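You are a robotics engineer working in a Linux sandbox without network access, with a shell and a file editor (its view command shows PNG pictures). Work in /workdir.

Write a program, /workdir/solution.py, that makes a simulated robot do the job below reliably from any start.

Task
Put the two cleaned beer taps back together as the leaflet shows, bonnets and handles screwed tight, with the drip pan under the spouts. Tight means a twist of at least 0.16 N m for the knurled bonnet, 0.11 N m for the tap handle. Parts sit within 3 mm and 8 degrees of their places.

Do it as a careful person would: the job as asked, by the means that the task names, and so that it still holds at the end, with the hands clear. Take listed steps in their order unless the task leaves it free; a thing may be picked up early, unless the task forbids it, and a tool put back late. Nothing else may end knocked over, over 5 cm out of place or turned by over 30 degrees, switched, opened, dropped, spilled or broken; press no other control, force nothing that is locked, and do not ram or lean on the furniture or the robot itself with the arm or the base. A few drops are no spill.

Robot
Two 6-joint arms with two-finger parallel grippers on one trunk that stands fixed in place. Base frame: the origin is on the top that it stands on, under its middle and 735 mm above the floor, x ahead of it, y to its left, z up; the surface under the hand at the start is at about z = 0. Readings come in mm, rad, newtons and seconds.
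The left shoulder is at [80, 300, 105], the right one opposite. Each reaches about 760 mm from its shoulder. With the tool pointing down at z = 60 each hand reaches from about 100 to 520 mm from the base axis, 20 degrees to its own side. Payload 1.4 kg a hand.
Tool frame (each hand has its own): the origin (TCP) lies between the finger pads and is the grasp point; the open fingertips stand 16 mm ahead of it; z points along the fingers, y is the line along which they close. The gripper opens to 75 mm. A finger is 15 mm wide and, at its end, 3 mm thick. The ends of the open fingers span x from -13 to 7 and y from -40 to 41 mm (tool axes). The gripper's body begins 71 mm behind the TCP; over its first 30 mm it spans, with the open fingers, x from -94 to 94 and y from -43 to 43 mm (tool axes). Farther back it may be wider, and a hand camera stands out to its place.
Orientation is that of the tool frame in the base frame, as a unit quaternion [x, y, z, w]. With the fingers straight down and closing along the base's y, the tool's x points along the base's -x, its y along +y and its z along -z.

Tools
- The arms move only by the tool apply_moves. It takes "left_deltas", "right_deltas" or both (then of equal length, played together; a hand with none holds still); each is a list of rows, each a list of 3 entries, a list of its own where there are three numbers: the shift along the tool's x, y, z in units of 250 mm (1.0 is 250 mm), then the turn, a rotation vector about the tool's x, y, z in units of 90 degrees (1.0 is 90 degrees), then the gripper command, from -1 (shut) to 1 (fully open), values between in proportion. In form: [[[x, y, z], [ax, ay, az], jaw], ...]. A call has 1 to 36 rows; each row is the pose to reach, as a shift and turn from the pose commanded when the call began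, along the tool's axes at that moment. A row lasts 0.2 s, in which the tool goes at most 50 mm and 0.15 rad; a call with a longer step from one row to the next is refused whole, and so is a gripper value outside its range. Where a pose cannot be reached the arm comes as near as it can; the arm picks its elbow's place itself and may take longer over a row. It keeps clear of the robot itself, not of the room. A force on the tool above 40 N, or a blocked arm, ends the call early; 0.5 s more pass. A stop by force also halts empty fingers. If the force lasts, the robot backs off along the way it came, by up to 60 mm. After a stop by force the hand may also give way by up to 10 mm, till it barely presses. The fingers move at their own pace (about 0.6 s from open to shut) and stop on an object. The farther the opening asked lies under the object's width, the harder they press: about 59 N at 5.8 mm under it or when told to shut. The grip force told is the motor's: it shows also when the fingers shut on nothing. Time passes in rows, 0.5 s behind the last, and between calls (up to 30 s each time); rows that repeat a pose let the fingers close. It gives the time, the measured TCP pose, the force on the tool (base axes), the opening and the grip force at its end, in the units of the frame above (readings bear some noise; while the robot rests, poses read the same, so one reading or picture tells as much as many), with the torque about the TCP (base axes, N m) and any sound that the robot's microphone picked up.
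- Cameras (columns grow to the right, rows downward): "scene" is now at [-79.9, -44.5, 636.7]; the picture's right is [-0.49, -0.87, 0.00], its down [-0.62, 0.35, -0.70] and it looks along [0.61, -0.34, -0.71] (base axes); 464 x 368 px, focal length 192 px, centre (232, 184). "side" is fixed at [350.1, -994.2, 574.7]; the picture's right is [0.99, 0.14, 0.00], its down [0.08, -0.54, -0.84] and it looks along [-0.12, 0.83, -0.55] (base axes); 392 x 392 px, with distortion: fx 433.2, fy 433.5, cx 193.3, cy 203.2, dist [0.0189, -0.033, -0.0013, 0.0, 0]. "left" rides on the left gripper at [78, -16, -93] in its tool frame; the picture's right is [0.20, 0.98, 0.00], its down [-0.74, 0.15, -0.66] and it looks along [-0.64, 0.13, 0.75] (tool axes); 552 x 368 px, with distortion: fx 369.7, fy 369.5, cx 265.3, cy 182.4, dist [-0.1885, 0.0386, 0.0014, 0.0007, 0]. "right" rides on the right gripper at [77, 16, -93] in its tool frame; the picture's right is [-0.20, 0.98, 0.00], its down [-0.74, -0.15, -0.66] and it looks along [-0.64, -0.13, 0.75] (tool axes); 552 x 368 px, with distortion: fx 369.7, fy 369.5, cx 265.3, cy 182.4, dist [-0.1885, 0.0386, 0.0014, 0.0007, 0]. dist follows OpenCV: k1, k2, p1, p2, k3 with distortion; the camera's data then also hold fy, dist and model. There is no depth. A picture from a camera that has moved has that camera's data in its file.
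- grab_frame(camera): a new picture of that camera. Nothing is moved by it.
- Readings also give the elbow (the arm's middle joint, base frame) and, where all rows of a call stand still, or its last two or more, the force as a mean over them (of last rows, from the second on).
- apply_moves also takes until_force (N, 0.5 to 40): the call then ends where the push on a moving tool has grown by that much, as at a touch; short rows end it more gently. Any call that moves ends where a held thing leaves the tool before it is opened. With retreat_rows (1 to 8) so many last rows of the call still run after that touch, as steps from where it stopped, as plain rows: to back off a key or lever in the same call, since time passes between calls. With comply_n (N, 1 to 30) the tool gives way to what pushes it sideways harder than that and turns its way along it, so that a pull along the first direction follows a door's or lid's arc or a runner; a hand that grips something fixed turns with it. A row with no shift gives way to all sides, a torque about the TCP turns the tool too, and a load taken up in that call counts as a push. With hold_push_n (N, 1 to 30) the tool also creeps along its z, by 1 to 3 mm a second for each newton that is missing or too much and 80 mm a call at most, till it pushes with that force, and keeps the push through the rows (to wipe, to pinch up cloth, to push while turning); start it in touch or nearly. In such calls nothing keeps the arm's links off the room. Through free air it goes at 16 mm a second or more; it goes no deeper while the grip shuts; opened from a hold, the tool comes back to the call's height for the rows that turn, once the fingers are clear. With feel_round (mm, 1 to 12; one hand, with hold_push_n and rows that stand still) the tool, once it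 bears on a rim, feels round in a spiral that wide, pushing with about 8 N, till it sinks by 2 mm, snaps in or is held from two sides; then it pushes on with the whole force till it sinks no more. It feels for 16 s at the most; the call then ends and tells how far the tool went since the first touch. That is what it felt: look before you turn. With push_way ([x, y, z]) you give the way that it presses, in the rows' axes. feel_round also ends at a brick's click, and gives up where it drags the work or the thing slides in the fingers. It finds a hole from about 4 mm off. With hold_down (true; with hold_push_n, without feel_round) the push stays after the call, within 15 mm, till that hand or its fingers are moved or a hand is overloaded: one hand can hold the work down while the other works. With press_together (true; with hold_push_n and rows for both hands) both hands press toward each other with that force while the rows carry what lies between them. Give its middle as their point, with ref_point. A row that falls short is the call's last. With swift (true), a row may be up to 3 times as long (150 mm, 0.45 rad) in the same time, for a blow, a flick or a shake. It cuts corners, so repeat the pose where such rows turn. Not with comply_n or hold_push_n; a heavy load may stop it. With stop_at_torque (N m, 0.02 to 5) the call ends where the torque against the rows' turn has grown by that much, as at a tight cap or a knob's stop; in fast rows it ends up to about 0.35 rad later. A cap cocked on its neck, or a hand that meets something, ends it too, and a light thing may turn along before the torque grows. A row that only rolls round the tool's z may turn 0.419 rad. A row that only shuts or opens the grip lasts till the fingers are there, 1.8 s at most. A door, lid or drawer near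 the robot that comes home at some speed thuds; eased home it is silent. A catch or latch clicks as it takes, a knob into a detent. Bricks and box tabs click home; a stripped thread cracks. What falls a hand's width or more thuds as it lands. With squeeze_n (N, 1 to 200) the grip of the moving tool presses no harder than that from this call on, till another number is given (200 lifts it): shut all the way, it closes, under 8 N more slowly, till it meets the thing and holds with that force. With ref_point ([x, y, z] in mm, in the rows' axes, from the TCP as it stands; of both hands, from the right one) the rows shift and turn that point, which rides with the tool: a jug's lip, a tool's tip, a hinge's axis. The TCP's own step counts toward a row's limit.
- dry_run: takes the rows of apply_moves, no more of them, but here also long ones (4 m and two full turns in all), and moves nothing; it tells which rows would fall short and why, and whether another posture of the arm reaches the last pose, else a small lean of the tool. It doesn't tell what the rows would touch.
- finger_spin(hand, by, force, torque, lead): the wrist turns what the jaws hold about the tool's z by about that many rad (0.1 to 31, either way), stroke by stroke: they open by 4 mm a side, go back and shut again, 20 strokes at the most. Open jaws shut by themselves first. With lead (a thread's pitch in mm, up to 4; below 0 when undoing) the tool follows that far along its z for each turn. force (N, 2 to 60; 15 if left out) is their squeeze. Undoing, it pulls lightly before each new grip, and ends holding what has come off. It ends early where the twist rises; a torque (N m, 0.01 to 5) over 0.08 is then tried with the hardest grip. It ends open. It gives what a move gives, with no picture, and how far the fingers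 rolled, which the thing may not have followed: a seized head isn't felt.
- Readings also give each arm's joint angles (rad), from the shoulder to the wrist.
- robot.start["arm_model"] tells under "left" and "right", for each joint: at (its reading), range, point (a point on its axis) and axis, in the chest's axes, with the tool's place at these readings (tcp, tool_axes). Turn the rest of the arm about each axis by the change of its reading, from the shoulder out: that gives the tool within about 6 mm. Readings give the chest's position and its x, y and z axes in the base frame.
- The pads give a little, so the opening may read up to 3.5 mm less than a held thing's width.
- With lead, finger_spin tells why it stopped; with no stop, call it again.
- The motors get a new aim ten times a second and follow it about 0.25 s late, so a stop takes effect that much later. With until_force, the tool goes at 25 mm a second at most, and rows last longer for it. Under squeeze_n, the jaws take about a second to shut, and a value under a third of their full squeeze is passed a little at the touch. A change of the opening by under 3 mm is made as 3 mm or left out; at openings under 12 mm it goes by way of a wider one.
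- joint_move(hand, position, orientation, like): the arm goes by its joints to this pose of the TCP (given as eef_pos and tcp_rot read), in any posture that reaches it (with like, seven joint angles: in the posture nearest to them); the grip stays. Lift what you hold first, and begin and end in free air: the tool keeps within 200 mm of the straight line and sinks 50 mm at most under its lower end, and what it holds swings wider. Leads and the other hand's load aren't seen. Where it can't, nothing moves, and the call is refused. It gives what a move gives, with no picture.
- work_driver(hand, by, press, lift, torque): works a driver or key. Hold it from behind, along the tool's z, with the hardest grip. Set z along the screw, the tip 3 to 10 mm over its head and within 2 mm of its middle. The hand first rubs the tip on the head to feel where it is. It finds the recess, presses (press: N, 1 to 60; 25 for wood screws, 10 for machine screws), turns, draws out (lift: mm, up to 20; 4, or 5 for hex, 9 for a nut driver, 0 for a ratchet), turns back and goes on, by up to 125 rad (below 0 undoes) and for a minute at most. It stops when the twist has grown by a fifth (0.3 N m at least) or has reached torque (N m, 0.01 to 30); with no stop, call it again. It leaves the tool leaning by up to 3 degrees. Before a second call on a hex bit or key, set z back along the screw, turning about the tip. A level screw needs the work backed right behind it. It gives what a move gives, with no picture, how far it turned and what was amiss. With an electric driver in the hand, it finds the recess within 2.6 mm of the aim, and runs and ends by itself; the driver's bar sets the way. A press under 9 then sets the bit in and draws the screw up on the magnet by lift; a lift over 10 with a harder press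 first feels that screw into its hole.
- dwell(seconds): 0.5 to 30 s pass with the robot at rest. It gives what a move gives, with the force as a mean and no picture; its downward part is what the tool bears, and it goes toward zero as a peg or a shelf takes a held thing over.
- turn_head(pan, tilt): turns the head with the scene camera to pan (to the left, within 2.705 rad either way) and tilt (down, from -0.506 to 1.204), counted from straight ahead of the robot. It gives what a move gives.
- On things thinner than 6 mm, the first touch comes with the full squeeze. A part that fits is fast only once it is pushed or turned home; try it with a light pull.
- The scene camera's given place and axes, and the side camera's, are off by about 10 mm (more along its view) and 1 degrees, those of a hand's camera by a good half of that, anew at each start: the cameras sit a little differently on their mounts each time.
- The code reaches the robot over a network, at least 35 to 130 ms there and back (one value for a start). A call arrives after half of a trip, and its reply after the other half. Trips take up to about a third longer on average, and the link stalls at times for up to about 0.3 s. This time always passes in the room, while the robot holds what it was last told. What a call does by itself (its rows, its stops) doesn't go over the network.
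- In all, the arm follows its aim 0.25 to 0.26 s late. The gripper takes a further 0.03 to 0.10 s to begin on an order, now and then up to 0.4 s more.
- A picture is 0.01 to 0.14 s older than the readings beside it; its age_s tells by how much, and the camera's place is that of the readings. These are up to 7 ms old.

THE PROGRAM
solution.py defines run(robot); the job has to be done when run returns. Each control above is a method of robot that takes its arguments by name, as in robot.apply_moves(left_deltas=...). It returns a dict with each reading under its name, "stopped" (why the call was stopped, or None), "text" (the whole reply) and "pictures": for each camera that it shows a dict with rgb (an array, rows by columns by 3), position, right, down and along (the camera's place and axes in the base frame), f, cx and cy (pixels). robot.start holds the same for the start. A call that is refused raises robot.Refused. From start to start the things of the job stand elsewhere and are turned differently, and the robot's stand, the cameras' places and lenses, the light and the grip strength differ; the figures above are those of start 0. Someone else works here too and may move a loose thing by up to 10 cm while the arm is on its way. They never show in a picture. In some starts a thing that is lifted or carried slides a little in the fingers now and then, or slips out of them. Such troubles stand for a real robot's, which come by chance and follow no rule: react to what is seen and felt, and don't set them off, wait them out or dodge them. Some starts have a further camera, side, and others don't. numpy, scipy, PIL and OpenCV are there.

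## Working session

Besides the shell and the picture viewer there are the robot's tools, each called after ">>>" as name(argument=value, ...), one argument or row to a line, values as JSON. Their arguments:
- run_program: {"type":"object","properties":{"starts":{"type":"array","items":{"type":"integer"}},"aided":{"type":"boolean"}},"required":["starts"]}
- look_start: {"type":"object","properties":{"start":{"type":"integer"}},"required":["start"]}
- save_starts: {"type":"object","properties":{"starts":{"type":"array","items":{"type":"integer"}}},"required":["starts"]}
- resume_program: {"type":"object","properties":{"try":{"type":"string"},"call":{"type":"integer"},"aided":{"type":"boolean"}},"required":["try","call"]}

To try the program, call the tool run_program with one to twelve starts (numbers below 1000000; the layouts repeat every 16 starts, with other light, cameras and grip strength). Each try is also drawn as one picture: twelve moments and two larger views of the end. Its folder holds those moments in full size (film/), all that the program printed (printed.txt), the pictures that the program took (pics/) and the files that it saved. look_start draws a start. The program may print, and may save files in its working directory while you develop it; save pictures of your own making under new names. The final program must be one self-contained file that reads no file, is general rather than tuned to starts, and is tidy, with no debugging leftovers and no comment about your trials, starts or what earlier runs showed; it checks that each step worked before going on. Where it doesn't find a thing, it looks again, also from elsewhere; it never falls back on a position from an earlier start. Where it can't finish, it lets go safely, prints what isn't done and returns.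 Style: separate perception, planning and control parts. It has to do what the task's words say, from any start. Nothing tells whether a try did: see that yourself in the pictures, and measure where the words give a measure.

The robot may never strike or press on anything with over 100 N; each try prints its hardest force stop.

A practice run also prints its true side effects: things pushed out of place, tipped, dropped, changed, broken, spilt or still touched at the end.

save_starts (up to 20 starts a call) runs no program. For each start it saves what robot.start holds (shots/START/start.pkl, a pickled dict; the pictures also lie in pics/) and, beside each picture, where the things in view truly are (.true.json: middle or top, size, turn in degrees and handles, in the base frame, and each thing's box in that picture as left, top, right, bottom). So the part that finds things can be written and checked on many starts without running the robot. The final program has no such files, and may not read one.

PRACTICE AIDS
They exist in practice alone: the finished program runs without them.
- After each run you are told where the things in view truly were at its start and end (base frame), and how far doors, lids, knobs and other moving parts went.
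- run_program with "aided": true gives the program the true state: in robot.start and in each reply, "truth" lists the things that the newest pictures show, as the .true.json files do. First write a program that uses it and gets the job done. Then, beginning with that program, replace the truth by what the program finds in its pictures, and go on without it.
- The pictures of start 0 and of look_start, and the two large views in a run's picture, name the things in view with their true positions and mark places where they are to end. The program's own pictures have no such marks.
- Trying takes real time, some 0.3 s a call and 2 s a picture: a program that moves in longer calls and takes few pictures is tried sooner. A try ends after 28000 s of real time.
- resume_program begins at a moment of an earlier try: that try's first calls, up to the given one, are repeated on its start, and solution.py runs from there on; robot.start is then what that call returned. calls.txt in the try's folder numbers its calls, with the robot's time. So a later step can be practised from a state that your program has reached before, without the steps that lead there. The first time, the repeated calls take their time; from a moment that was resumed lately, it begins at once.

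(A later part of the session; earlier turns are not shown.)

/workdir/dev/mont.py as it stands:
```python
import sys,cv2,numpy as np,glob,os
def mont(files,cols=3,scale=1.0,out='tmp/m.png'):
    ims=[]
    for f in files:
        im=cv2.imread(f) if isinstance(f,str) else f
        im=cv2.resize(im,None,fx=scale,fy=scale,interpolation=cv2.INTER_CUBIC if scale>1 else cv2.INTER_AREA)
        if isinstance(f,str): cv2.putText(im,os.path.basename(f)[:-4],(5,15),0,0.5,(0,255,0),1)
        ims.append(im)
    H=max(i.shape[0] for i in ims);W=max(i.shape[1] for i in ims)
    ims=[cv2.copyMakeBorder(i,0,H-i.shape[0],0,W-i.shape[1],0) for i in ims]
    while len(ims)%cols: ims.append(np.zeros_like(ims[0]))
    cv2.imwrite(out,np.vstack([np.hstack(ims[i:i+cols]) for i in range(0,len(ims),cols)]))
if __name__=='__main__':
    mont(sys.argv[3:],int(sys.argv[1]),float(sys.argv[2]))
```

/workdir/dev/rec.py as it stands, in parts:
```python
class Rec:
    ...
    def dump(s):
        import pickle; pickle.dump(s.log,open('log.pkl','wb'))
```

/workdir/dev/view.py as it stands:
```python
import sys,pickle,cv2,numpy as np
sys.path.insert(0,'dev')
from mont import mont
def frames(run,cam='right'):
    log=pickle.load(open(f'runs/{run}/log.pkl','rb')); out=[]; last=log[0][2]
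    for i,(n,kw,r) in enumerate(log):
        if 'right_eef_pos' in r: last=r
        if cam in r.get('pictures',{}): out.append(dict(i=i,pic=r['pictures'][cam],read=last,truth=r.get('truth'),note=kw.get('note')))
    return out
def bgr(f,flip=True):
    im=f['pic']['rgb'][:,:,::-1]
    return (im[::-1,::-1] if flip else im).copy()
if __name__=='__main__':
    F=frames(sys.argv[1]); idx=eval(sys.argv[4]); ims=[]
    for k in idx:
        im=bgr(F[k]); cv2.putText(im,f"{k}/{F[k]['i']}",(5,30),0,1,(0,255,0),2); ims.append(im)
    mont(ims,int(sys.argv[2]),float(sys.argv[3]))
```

View /workdir/tmp/m.png

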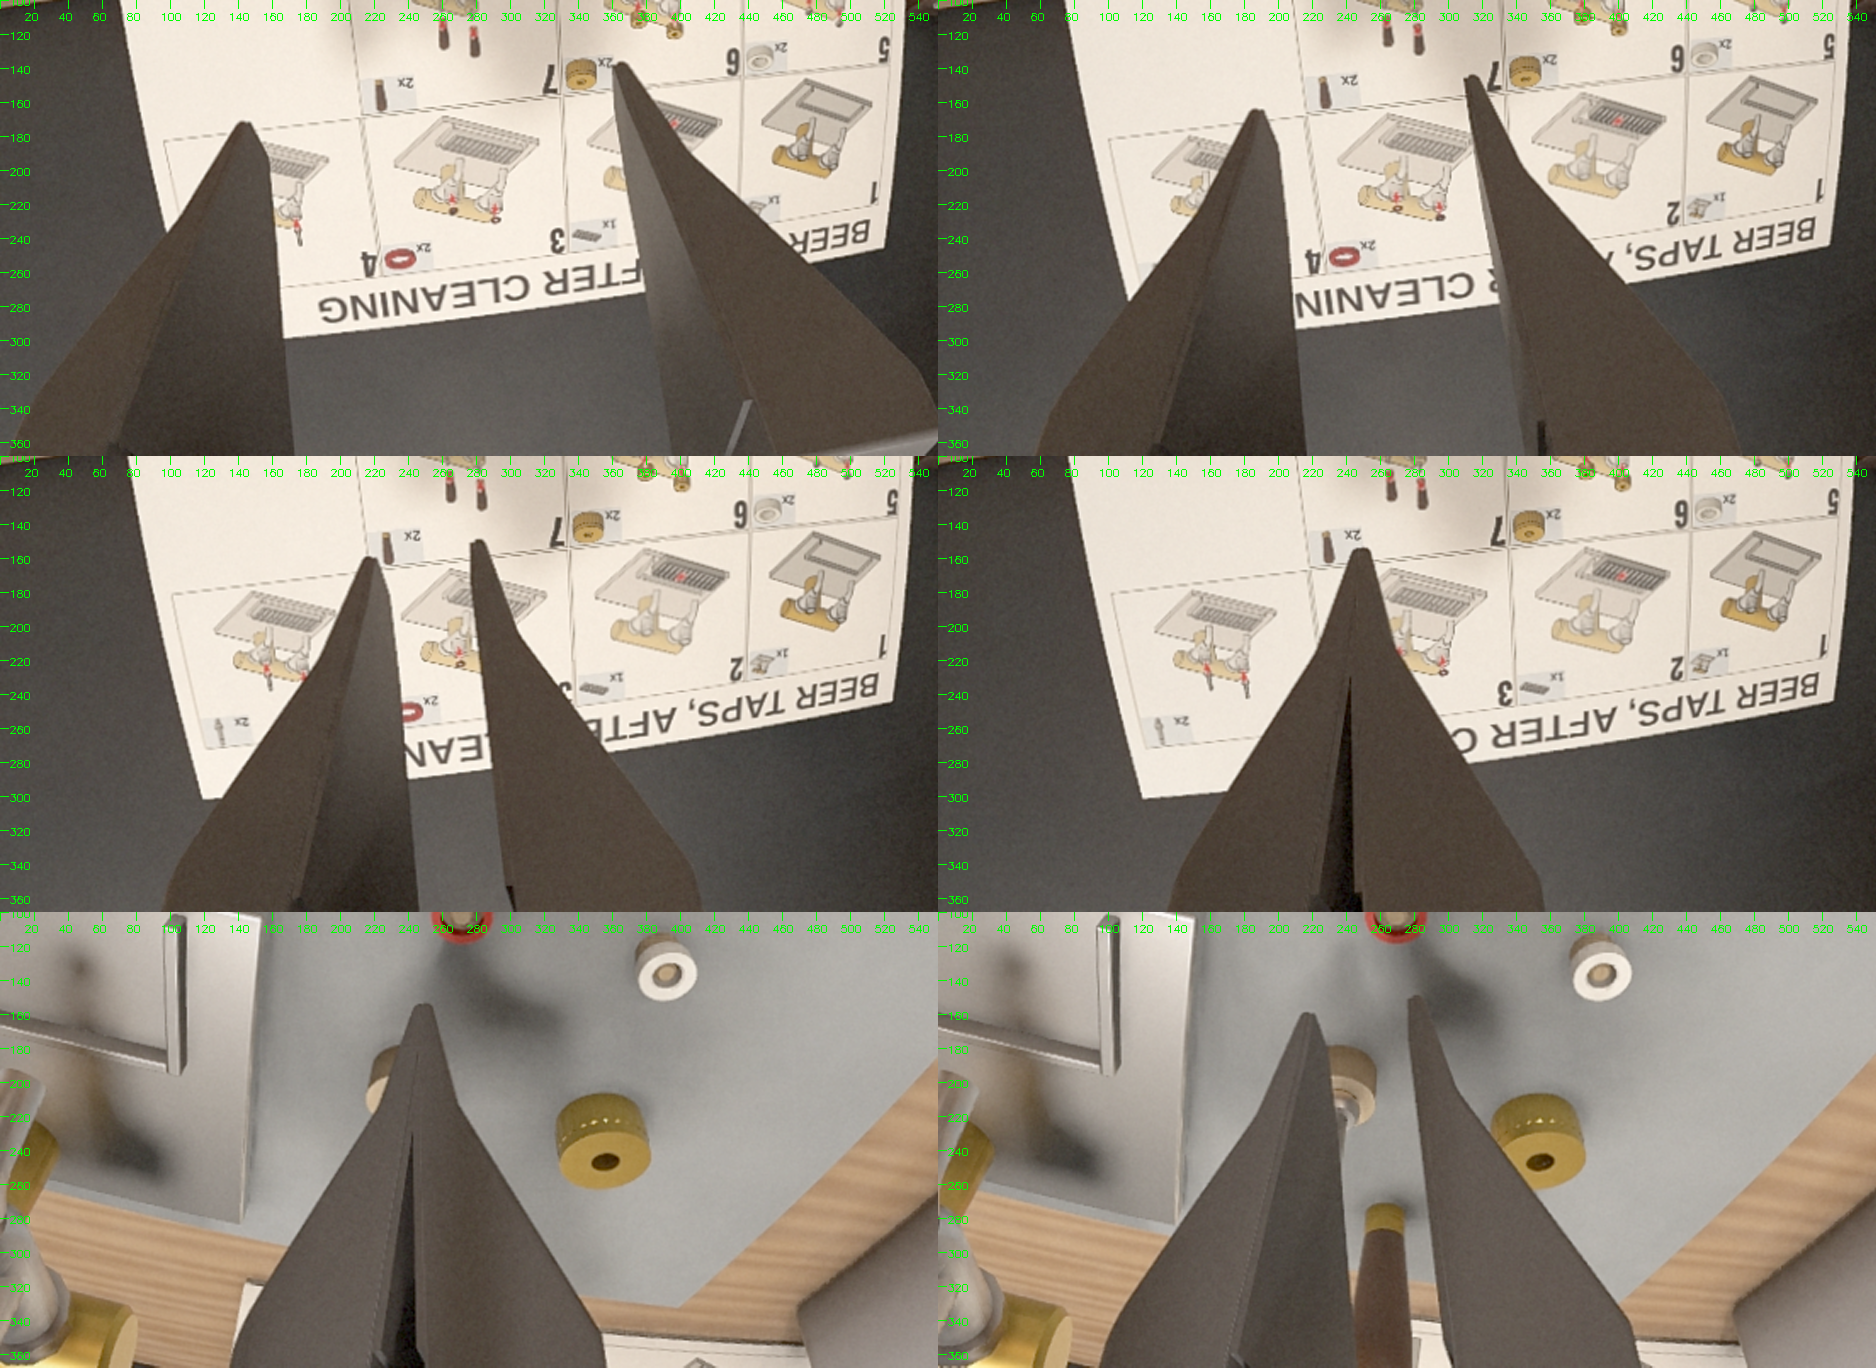

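```bash
cd /workdir
cat > dev/v0.py <<'EOF'
"""offline geometry measurement"""
import sys; sys.path.insert(0,'dev')
import numpy as np, cv2, pickle
from scipy.spatial.transform import Rotation as Rot
from view import frames,bgr,mont
np.set_printoptions(precision=2,suppress=True,linewidth=200)
def T(R=np.eye(3),t=(0,0,0)):
    M=np.eye(4); M[:3,:3]=R; M[:3,3]=t; return M
def exp6(v): return T(Rot.from_rotvec(v[3:]).as_matrix(),v[:3])
def ap(M,X): return X@M[:3,:3].T+M[:3,3]
inv=np.linalg.inv
def campose(p): return T(Rot.from_matrix(np.array([p['right'],p['down'],p['along']]).T).as_matrix(),p['position'])
def proj(p,X):
    z=np.maximum(X[:,2],1); x=X[:,0]/z; y=X[:,1]/z; r2=np.minimum(x*x+y*y,2); k1,k2,p1,p2,k3=p['dist']
    g=1+r2*(k1+r2*(k2+r2*k3))
    return np.c_[p['f']*(x*g+2*p1*x*y+p2*(r2+2*x*x))+p['cx'],p['fy']*(y*g+p1*(r2+2*y*y)+2*p2*x*y)+p['cy']]
def rays(p,uv):
    K=np.array([[p['f'],0,p['cx']],[0,p['fy'],p['cy']],[0,0,1]])
    n=cv2.undistortPointsIter(np.array(uv,float).reshape(-1,1,2),K,p['dist'],None,None,(3,30,1e-9)).reshape(-1,2); return np.c_[n,np.ones(len(n))]
AX={'z':np.eye(3),'x':np.array([[0,0,1],[1,0,0],[0,1,0.]]),'y':np.array([[0,1,0],[0,0,1],[1,0,0.]])}
def lathe(prof,o=(0,0,0),ax='z',rings=None,sides=None):
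    prof=np.array(prof,float); n=len(prof)
    return dict(k='l',M=T(AX[ax],o),p=prof,rings=range(n) if rings is None else rings,sides=range(n-1) if sides is None else sides)
def box(lo,hi,edges=True): return dict(k='b',lo=np.array(lo,float),hi=np.array(hi,float),edges=edges)
BE=[(a,np.array([(c>>0)&1,(c>>1)&1])) for a in range(3) for c in range(4)]
def point(e,d):
    """d: (N,3) descriptors -> points"""
    if e['k']=='l':
        s=d[:,0]; r=np.interp(s,np.arange(len(e['p'])),e['p'][:,0]); h=np.interp(s,np.arange(len(e['p'])),e['p'][:,1])
        return ap(e['M'],np.c_[r*np.cos(d[:,1]),r*np.sin(d[:,1]),h])
    return e['lo']+d*(e['hi']-e['lo'])
def sample(e,eye,step):
    D=[];D2=[]
    if e['k']=='l':
        c=ap(inv(e['M']),eye[None])[0]; rho=np.hypot(*c[:2]); az=np.arctan2(c[1],c[0]); P=e['p']
        for i in e['rings']:
            n=int(2*np.pi*P[i,0]/step)
            if n<6: continue
            a=np.arange(n)*2*np.pi/n; d=np.c_[np.full(n,i),a,0*a]; D.append(d); D2.append(d+[0,.01,0])
        for i in e['sides']:
            dr,dh=P[i+1]-P[i]
            if dh<=0: continue
            k=dr/dh; cs=(P[i,0]+k*(c[2]-P[i,1]))/rho
            if abs(cs)>=1: continue
            n=max(1,int(dh/step)); s=i+(np.arange(n)+.5)/n
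            for sg in (1,-1):
                d=np.c_[s,np.full(n,az+sg*np.arccos(cs)),0*s]; D.append(d); D2.append(d+[.001,0,0])
    elif e['edges']:
        for a,c in BE:
            n=int((e['hi']-e['lo'])[a]/step)
            if n<2 or (e['edges']=='top' and (a==2 or c[1]==0)): continue
            d=np.zeros((n,3)); d[:,a]=(np.arange(n)+.5)/n; d[:,[k for k in range(3) if k!=a]]=c; D.append(d); d2=d.copy(); d2[:,a]+=.001; D2.append(d2)
    if not D: return np.zeros((0,3)),np.zeros((0,3))
    return np.vstack(D),np.vstack(D2)
def hidden(e,X,eye):
    if e['k']=='b':
        d=eye-X; d[np.abs(d)<1e-9]=1e-9; a=(e['lo']+.05-X)/d; b=(e['hi']-.05-X)/d
        t0=np.minimum(a,b).max(1); t1=np.maximum(a,b).min(1); return (t1>np.maximum(t0,0))&(t0<1)
    Mi=inv(e['M']); X=ap(Mi,X); d=ap(Mi,eye[None])-X; L=np.linalg.norm(d,axis=1); d=d/L[:,None]; hit=np.zeros(len(X),bool); P=e['p']
    for i in range(len(P)-1):
        (r0,h0),(r1,h1)=P[i],P[i+1]
        with np.errstate(all='ignore'):
            if h0==h1:
                t=(h0-X[:,2])/d[:,2]; r=np.hypot(X[:,0]+t*d[:,0],X[:,1]+t*d[:,1]); hit|=(t>.4)&(t<L)&(r>min(r0,r1))&(r<max(r0,r1)); continue
            k=(r1-r0)/(h1-h0); w=r0-.03*np.sign(h1-h0)+k*(X[:,2]-h0); v=k*d[:,2]
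            a=d[:,0]**2+d[:,1]**2-v*v; b=X[:,0]*d[:,0]+X[:,1]*d[:,1]-w*v; c=X[:,0]**2+X[:,1]**2-w*w; s=np.sqrt(b*b-a*c)
            for t in ((-b+s)/a,(-b-s)/a):
                h=X[:,2]+t*d[:,2]; hit|=(t>.4)&(t<L)&(h>min(h0,h1))&(h<max(h0,h1))
    return hit
G0=dict(sealR=9,sealr=6,pegR=7.5,ringR=9,ringr=4.7,holdR=12,holdH=16,stemR=4,ballR=8.5,ballZ=19,bonR=17,bonr=5.2,knR=17.5,
  ferR=8,ferH=10,hR0=8.5,hR1=13.5,hZ1=76,hR2=11,hZ2=85,plateH=8,railX0=-80,railX1=-24,railY=77,railW=3,railH=6,
  neckX=-12,neckY=42.5,neckR=13,neckZ=136,rimr=11,boreR=9.5,neckZ0=110,barX=50,barZ=100,barR=19,barL=70,colR=16,spX=-50,spR=6.5,spZ0=62,spZ1=80,bodyR=13,bodyZ=100,panW=1.5)
def shapes(g):
    g=type('G',(),g); S={}
    S['seal']=[lathe([(g.sealR,8),(g.sealR,12),(g.sealr,12),(g.sealr,8)],rings=[0,1,2]),lathe([(g.pegR,0),(g.pegR,8),(0,8)],rings=[0])]
    S['ring']=[lathe([(g.ringR,8),(g.ringR,14),(g.ringr,14),(g.ringr,8)],rings=[0,1,2]),lathe([(g.pegR,0),(g.pegR,8),(0,8)],rings=[0])]
    S['lever']=[lathe([(g.holdR,0),(g.holdR,g.holdH),(0,g.holdH)]),lathe([(g.ballR,g.holdH),(g.ballR,g.ballZ+2),(g.stemR,g.ballZ+7),(g.stemR,64),(0,64)],rings=[],sides=[2])]
    S['bonnet']=[lathe([(g.knR,0),(g.knR,14),(g.bonR,14),(g.bonR,20),(g.bonr,20),(g.bonr,16)],rings=[0,3,4])]
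    S['handle']=[lathe([(g.ferR,0),(g.ferR,g.ferH),(g.hR0,g.ferH),(g.hR1,g.hZ1),(g.hR2,g.hZ2),(0,87)],rings=[0,2],sides=[0,2])]
    S['board']=[box((-150,-360,-9),(150,360,0),'top')]
    S['pan']=[box((-75,-25,0),(75,25,18))]
    h=g.plateH
    st=[box((-85,-105,0),(85,105,h)),box((g.railX1,-g.railY-g.railW,h),(g.railX1+g.railW,g.railY+g.railW,h+g.railH)),
        lathe([(0,-g.barL),(g.barR,-g.barL),(g.barR,g.barL),(0,g.barL)],(g.barX,0,g.barZ),'y',rings=[]),lathe([(g.colR,h),(g.colR,g.barZ)],(g.barX,0,0),rings=[0])]
    for s in (1,-1):
        ys=sorted([s*g.railY,s*(g.railY+g.railW)])
        st+=[box((g.railX0,ys[0],h),(g.railX1,ys[1],h+g.railH)),
             lathe([(g.neckR,g.neckZ0),(g.neckR,g.neckZ),(g.rimr,g.neckZ),(g.boreR,g.neckZ-1.5),(g.boreR,g.neckZ-14),(0,g.neckZ-14)],(g.neckX,s*g.neckY,0),rings=[1,2,3]),
             lathe([(g.spR,g.spZ0),(g.spR,g.spZ1)],(g.spX,s*g.neckY,0),rings=[0]),
             lathe([(0,g.spX),(8,g.spX),(8,g.neckX-20),(g.bodyR,g.neckX-10),(g.bodyR,g.barX-28),(17,g.barX-28),(17,g.barX)],(0,s*g.neckY,g.bodyZ),'x',rings=[],sides=[])]
    S['stand']=st
    return S
def layout(truth):
    O=[('board',T(t=(350,-260,9))),('pan',T(t=(350,-570,9)))]
    for n,ps in (('seal',[(280,-100),(280,-420)]),('ring',[(280,-35),(280,-485)]),('lever',[(355,-100),(355,-420)]),('bonnet',[(360,-20),(360,-500)]),('handle',[(440,-60),(440,-460)])):
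        O+=[(n,T(t=(*p,9))) for p in ps]
    return O+[('stand',T(t=(380,-260,9)))]
def visible(S,O,p,C,mask=None,px=4):
    out=[]; eye=C[:3,3]; Ci=inv(C); H,W=p['rgb'].shape[:2]
    for oi,(n,M) in enumerate(O):
        el=ap(inv(M),eye[None])[0]
        for ei,e in enumerate(S[n]):
            cen=e['M'][:3,3]+e['M'][:3,2]*e['p'][:,1].mean() if e['k']=='l' else (e['lo']+e['hi'])/2
            d,d2=sample(e,el,px*(2.5 if e['k']=='b' else 1)*np.linalg.norm(cen-el)/p['f'])
            if not len(d): continue
            X=ap(M,point(e,d)); Xc=ap(Ci,X); u=proj(p,Xc); t=proj(p,ap(Ci@M,point(e,d2)))-u
            ok=(Xc[:,2]>20)&(np.hypot(Xc[:,0],Xc[:,1])<1.2*Xc[:,2])&(u[:,0]>3)&(u[:,0]<W-4)&(u[:,1]>3)&(u[:,1]<H-4)
            if mask is not None: ok[ok]&=mask[u[ok,1].astype(int),u[ok,0].astype(int)]==0
            if ok.any(): t=t/np.linalg.norm(t,axis=1)[:,None]; out.append((np.full(ok.sum(),oi),np.full(ok.sum(),ei),d[ok],X[ok],u[ok],np.c_[t[ok,1],-t[ok,0]]))
    oi,ei,d,X,u,n=[np.concatenate(a) for a in zip(*out)]
    h=np.zeros(len(X),bool)
    for nm,M in O:
        Mi=inv(M)
        for e in S[nm]: h|=hidden(e,ap(Mi,X),ap(Mi,eye[None])[0])
    return [a[~h] for a in (oi,ei,d,X,u,n)]
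def profiles(img,u,n,L,st=.5):
    d=np.arange(-L-1,L+1.01,st); t=np.c_[-n[:,1],n[:,0]]; acc=0
    for k in (-1,0,1):
        P=(u+k*t)[:,None]+d[None,:,None]*n[:,None]; acc=acc+cv2.remap(img,P[...,0].astype('f4'),P[...,1].astype('f4'),cv2.INTER_CUBIC,borderMode=cv2.BORDER_REPLICATE)
    k=int(round(1/st)); g=np.linalg.norm(acc[:,2*k:]-acc[:,:-2*k],axis=2)/6
    return d[k:-k],g
def peaks(d,g,thr=2.0):
    a,b,c=g[:,:-2],g[:,1:-1],g[:,2:]; pk=(b>a)&(b>=c)&(b>thr)
    with np.errstate(all='ignore'): pos=d[1:-1]+np.where(pk,.5*(a-c)/(a-2*b+c),0)*(d[1]-d[0])
    return pos,np.where(pk,b/(b+8),0)
def pick(pos,s,at,sig):
    w=s*np.exp(-.5*((pos-at[:,None])/sig)**2); tot=w.sum(1); return (w*pos).sum(1)/np.maximum(tot,1e-12),tot/(tot+.15)
def fingermask(F):
    st=np.array([cv2.GaussianBlur(f['pic']['rgb'],(0,0),1).max(2) for f in F]); m=(np.percentile(st,90,axis=0)<95)
    m[:120]=0; m=m.astype(np.uint8)
    cv2.fillPoly(m,[np.array([[400,300],[470,270],[552,340],[552,368],[400,368]]),np.array([[0,368],[90,280],[150,368]])],1)
    return cv2.dilate(cv2.morphologyEx(m,cv2.MORPH_OPEN,np.ones((3,3))),np.ones((9,9)))
def jac(p,Xc,n):
    u0=proj(p,Xc); A=np.stack([((proj(p,Xc+.01*e)-u0)*n).sum(1)/.01 for e in np.eye(3)],1)
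    return A,-np.c_[A,np.cross(Xc,A)]
def fitcam(S,O,p,C,mask,use,sigs,prior=(3,.03)):
    img=cv2.GaussianBlur(p['rgb'].astype('f4'),(0,0),.6); C0=C; W=np.diag([1/prior[0]**2]*3+[1/prior[1]**2]*3); tot=np.zeros(6)
    for sg in sigs:
        oi,ei,d,X,u,n=visible(S,O,p,C,mask); k=np.array([use(O[o][0],e) for o,e in zip(oi,ei)]); X,u,n=X[k],u[k],n[k]
        pos,s=peaks(*profiles(img,u,n,int(3*sg+2))); A,J=jac(p,ap(inv(C),X),n); x=np.zeros(6)
        for it in range(8):
            m,w=pick(pos,s,J@x,sg); w=w/(4*sg*sg); x=np.linalg.solve(J.T@(J*w[:,None])+W,J.T@(w*m)-W@tot)
        C=C@exp6(x); tot+=x
    return C,(pick(pos,s,J@x,.8)[1]).mean(),len(u)
def coarse(S,O,p,C,mask,use,rng=40,roll=8):
    im=cv2.GaussianBlur(p['rgb'].astype('f4'),(0,0),1.5); gx=cv2.Sobel(im,-1,1,0)/8; gy=cv2.Sobel(im,-1,0,1)/8; maps=[]
    for k in range(8):
        a=k*np.pi/8; g=np.linalg.norm(gx*np.cos(a)+gy*np.sin(a),axis=2); o=np.linalg.norm(-gx*np.sin(a)+gy*np.cos(a),axis=2); g=np.maximum(g-o,0); g=g/(g+4); g[mask>0]=.1; maps.append(cv2.copyMakeBorder(g,80,80,80,80,0,value=.1))
    maps=np.array(maps); oi,ei,d,X,u,n=visible(S,O,p,C,None,6); k=np.array([use(O[o][0],e) for o,e in zip(oi,ei)]); X,n=X[k],n[k]; best=(-1,)
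    b=np.round(np.arctan2(n[:,1],n[:,0])/(np.pi/8)).astype(int)%8; Xc=ap(inv(C),X); sh=np.mgrid[-8:9:2,-8:9:2].reshape(2,-1).T
    for rx in np.arange(-rng,rng+1,16)/370:
      for ry in np.arange(-rng,rng+1,16)/370:
        for rz in np.radians(np.arange(-roll,roll+.1,1)):
            E=exp6(np.array([0,0,0,rx,ry,rz])); v=np.clip(proj(p,ap(inv(E),Xc)).round().astype(int),-70,[620,436])+80
            sc=maps[b,v[:,1]+sh[:,1:],v[:,0]+sh[:,:1]].mean(1); j=sc.argmax()
            if sc[j]>best[0]: best=(sc[j],E@exp6(np.array([0,0,0,sh[j,1]/360,-sh[j,0]/360,0])))
    return C@best[1]
def draw(S,O,p,C,mask=None,s=2):
    im=cv2.resize(p['rgb'][:,:,::-1],None,fx=s,fy=s,interpolation=cv2.INTER_CUBIC)
    for v in visible(S,O,p,C,mask)[4]: cv2.circle(im,tuple(((v+.5)*s*4-2).astype(int).tolist()),3,(0,255,0),-1,cv2.LINE_AA,2)
    return im[::-1,::-1].copy()
EOF
cat > dev/g1.py <<'EOF'
from v0 import *
S=shapes(G0); O=layout(None); use=lambda n,e: n!='stand' or e==0
res={}
for run in ('005_start1','005_start2','005_start4'):
    F=frames(run)[:39]; mask=fingermask(F); Cs=[]; q=[]
    for f in F:
        p=f['pic']; C=coarse(S,O,p,campose(p),mask,use); C,sc,n=fitcam(S,O,p,C,mask,use,(4,3,2,1.3,1),(6,.05)); Cs.append(C); q.append(sc)
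    print(run,np.array(q)); res[run]=(Cs,q,mask)
pickle.dump(res,open('tmp/g1.pkl','wb'))
F=frames('005_start1'); Cs,q,mask=res['005_start1']
mont([draw(S,O,F[k]['pic'],Cs[k],mask,1.7) for k in (4,7,19,28)],2,1)
EOF
time python3 dev/g1.py
```

```text
005_start1 [0.71 0.75 0.72 0.7  0.71 0.7  0.7  0.74 0.72 0.71 0.69 0.65 0.73 0.74 0.76 0.68 0.67 0.64 0.62 0.7  0.7  0.71 0.71 0.71 0.64 0.69 0.76 0.72 0.67 0.65 0.63 0.7  0.71 0.68 0.69 0.63 0.69 0.69 0.73]
005_start2 [0.72 0.73 0.7  0.7  0.69 0.7  0.68 0.72 0.67 0.71 0.7  0.69 0.71 0.74 0.77 0.7  0.64 0.68 0.65 0.7  0.71 0.72 0.72 0.68 0.65 0.67 0.71 0.7  0.64 0.55 0.57 0.69 0.69 0.68 0.68 0.63 0.71 0.69 0.69]
005_start4 [0.69 0.73 0.72 0.69 0.67 0.71 0.68 0.69 0.69 0.71 0.71 0.68 0.72 0.72 0.76 0.7  0.7  0.65 0.52 0.7  0.71 0.72 0.69 0.72 0.64 0.65 0.71 0.65 0.58 0.58 0.6  0.69 0.69 0.65 0.67 0.59 0.71 0.67 0.66]
real	0m42.872s
user	0m40.122s
sys	0m1.280s
```

View /workdir/tmp/m.png

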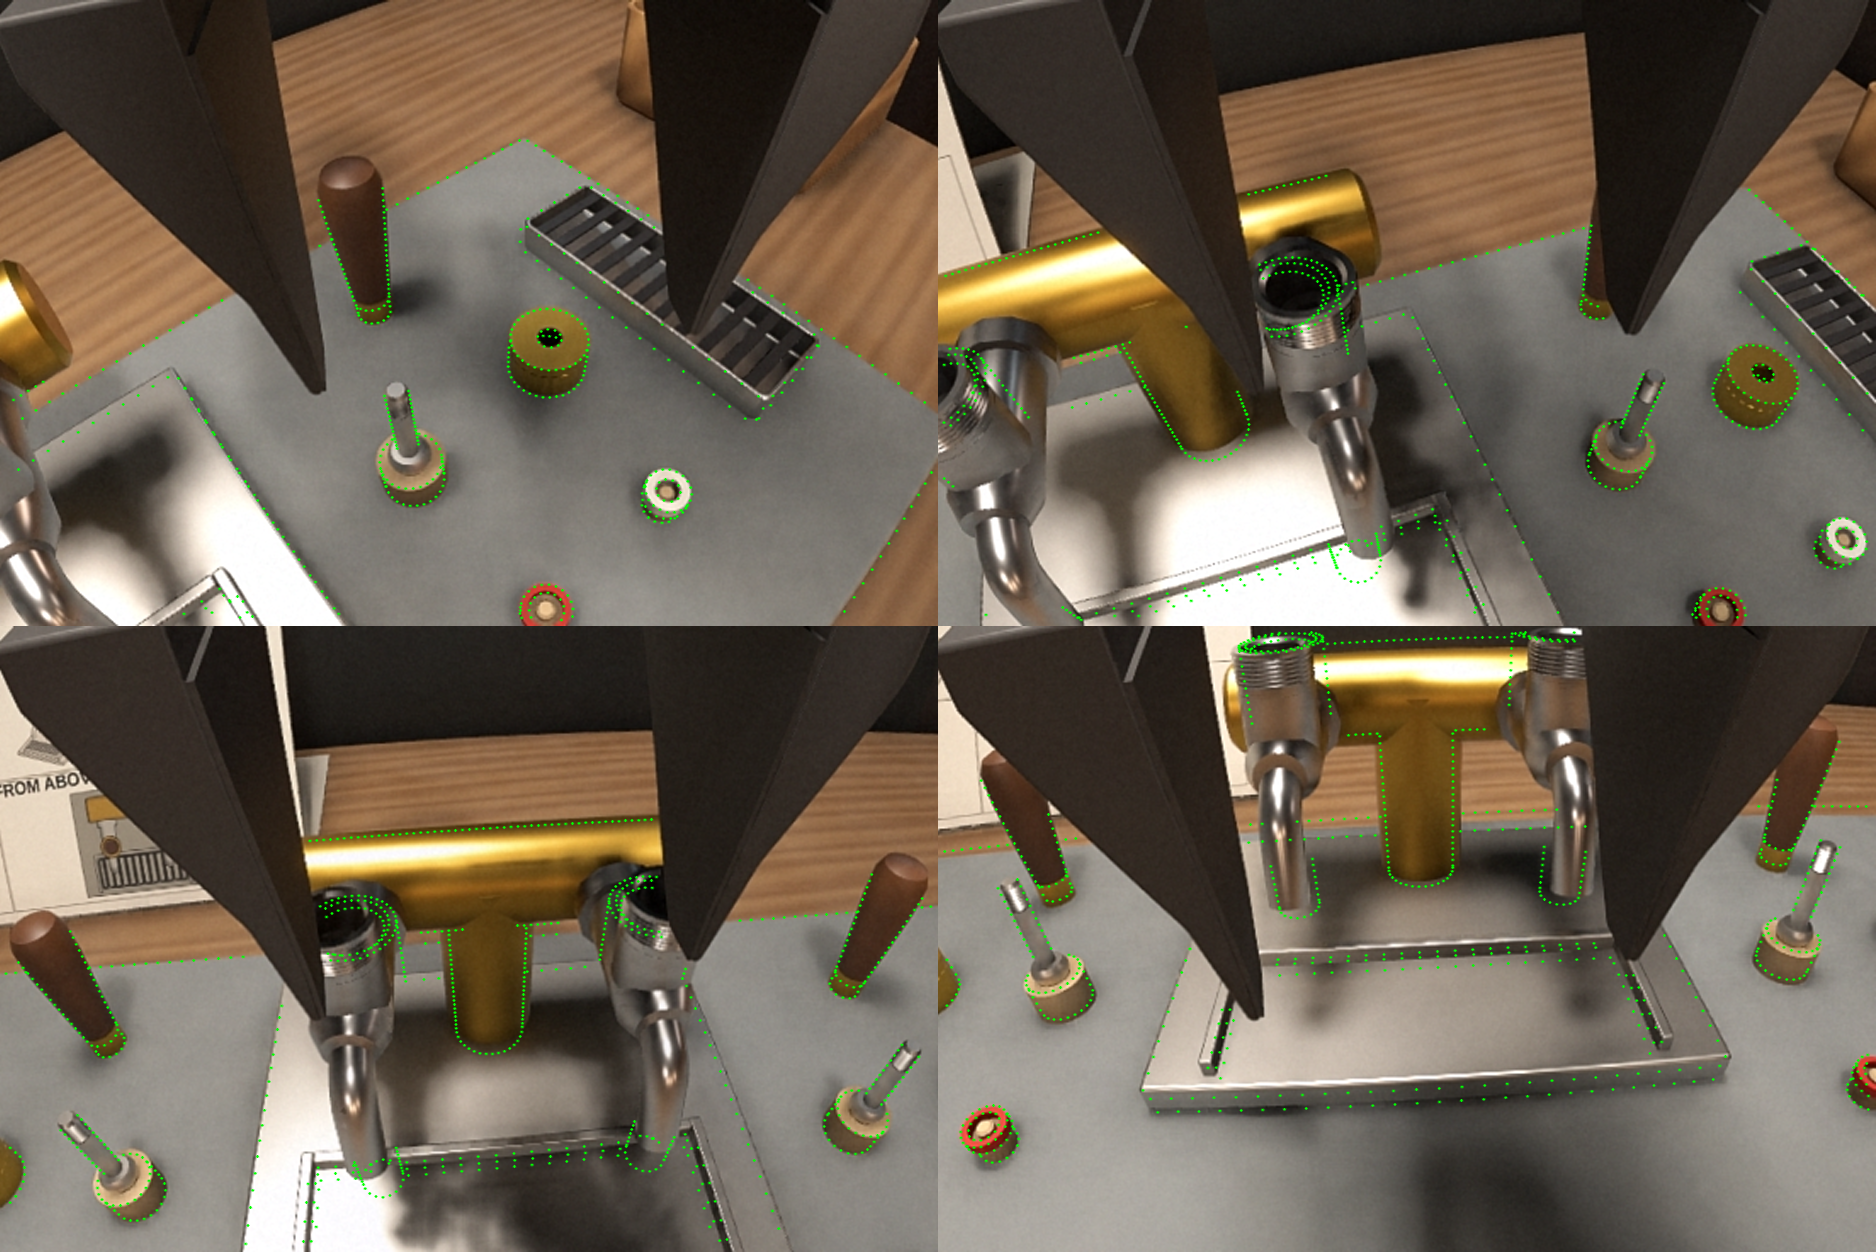

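```bash
cd /workdir; cat > dev/g2.py <<'EOF'
from v0 import *
import os
res=pickle.load(open('tmp/g1.pkl','rb')); O=layout(None)
G=dict(G0,plateH=10,neckY=45,neckX=-15,railX1=-22,barZ=98,barR=18,colR=17,spZ0=66,spZ1=82,spX=-50,barL=72)
FR=[]
for run,(Cs,q,mask) in res.items():
    for k,f in enumerate(frames(run)[:39]): FR.append(dict(run=run,k=k,p=f['pic'],C=Cs[k],mask=mask,img=cv2.GaussianBlur(f['pic']['rgb'].astype('f4'),(0,0),.6),read=f['read']))
free=[k for k in G if k not in 'ballR ballZ hZ1 hR2 hZ2 barL neckZ0 spZ1 bodyR bodyZ panW railX0 neckZ'.split()]
def step(G,sg,free):
    S=shapes(G); Sd=[shapes(dict(G,**{k:G[k]+.02})) for k in free]; D=[]
    for f in FR:
        p,C=f['p'],f['C']; oi,ei,d,X,u,n=visible(S,O,p,C,f['mask']); Ci=inv(C)
        pos,s=peaks(*profiles(f['img'],u,n,int(3*sg+2))); A,J=jac(p,ap(Ci,X),n); Aw=A@Ci[:3,:3]; B=np.zeros((len(u),len(free)))
        for o,e in set(zip(oi,ei)):
            m=(oi==o)&(ei==e); nm,M=O[o]; e0=S[nm][e]
            for j,S2 in enumerate(Sd):
                e2=S2[nm][e]
                if all(np.array_equal(e0[k],e2[k]) for k in ('p','M','lo','hi') if k in e0): continue
                B[m,j]=((ap(M,point(e2,d[m]))-X[m])*Aw[m]).sum(1)/.02
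        D.append([J,B,pos,s,np.zeros(6),inv(campose(p))@C])
    g=np.zeros(len(free)); W=np.diag([1/8**2]*3+[1/.05**2]*3)
    for it in range(6):
        H=np.eye(len(free))*.3; b=np.zeros(len(free)); keep=[]
        for J,B,pos,s,x,E in D:
            m,w=pick(pos,s,J@x+B@g,sg); w=w/(4*sg*sg); e=np.r_[E[:3,3],Rot.from_matrix(E[:3,:3]).as_rotvec()]
            Hi=inv(J.T@(J*w[:,None])+W); Hb=J.T@(B*w[:,None]); r=J.T@(w*m)-W@e
            H+=B.T@(B*w[:,None])-Hb.T@Hi@Hb; b+=B.T@(w*m)-Hb.T@Hi@r; keep.append((Hi,Hb,r))
        g=np.linalg.solve(H,b)
        for dd,(Hi,Hb,r) in zip(D,keep): dd[4]=Hi@(r-Hb@g)
    for f,dd in zip(FR,D):
        f['C']=f['C']@exp6(dd[4]); f['q']=pick(dd[2],dd[3],dd[0]@dd[4]+dd[1]@g,.8)[1].mean()
    return dict(G,**{k:G[k]+v for k,v in zip(free,g)})
if __name__=='__main__':
    for sg in (3,3,2,1.5,1,1,.8):
        G=step(G,sg,free if sg<2 else 'plateH railX1 railY neckX neckY barX barZ barR colR spX spZ0 holdH'.split()); print(sg,np.mean([f['q'] for f in FR]))
    print({k:round(float(v),2) for k,v in G.items()}); print(np.array([f['q'] for f in FR]))
    pickle.dump((G,[{k:v for k,v in f.items() if k!='img'} for f in FR]),open('tmp/g2.pkl','wb'))
    S=shapes(G); mont([draw(S,O,FR[k]['p'],FR[k]['C'],FR[k]['mask'],1.7) for k in (17,7,19,29)],2,1)
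EOF
time python3 dev/g2.py
```

```text
3 0.615602300954425
3 0.628414770298721
2 0.6517935351760447
1.5 0.6926096908014071
1 0.7053612804850004
1 0.7093497168526117
0.8 0.7109814375878525
{'sealR': 8.78, 'sealr': 6.12, 'pegR': 7.38, 'ringR': 8.84, 'ringr': 4.61, 'holdR': 13.27, 'holdH': 16.1, 'stemR': 3.94, 'ballR': 8.5, 'ballZ': 19.0, 'bonR': 17.54, 'bonr': 5.31, 'knR': 17.44, 'ferR': 9.04, 'ferH': 14.57, 'hR0': 9.31, 'hR1': 14.07, 'hZ1': 76.0, 'hR2': 11.0, 'hZ2': 85.0, 'plateH': 13.41, 'railX0': -80.0, 'railX1': -22.16, 'railY': 77.52, 'railW': 3.84, 'railH': 7.03, 'neckX': -10.09, 'neckY': 47.23, 'neckR': 12.77, 'neckZ': 136.0, 'rimr': 11.14, 'boreR': 9.99, 'neckZ0': 110.0, 'barX': 55.5, 'barZ': 93.57, 'barR': 16.93, 'barL': 72.0, 'colR': 19.93, 'spX': -43.95, 'spR': 6.86, 'spZ0': 61.36, 'spZ1': 82.0, 'bodyR': 13.0, 'bodyZ': 100.0, 'panW': 1.5}
[0.75 0.8  0.78 0.77 0.76 0.73 0.59 0.74 0.6  0.54 0.51 0.57 0.64 0.72 0.7  0.69 0.5  0.68 0.65 0.76 0.74 0.79 0.79 0.8  0.77 0.79 0.82 0.79 0.76 0.77 0.76 0.78 0.77 0.78 0.78 0.75 0.78 0.76 0.75
 0.75 0.77 0.76 0.76 0.72 0.68 0.59 0.72 0.52 0.6  0.55 0.55 0.64 0.65 0.66 0.6  0.66 0.65 0.63 0.75 0.73 0.79 0.79 0.79 0.75 0.77 0.81 0.76 0.74 0.76 0.76 0.77 0.75 0.76 0.77 0.73 0.8  0.73 0.73
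 0.73 0.77 0.76 0.76 0.72 0.71 0.61 0.68 0.6  0.58 0.49 0.48 0.64 0.65 0.71 0.57 0.61 0.67 0.47 0.73 0.72 0.78 0.77 0.8  0.74 0.75 0.81 0.76 0.73 0.75 0.73 0.76 0.75 0.75 0.76 0.71 0.79 0.74 0.71]
real	0m17.143s
user	0m16.179s
sys	0m0.772s
```

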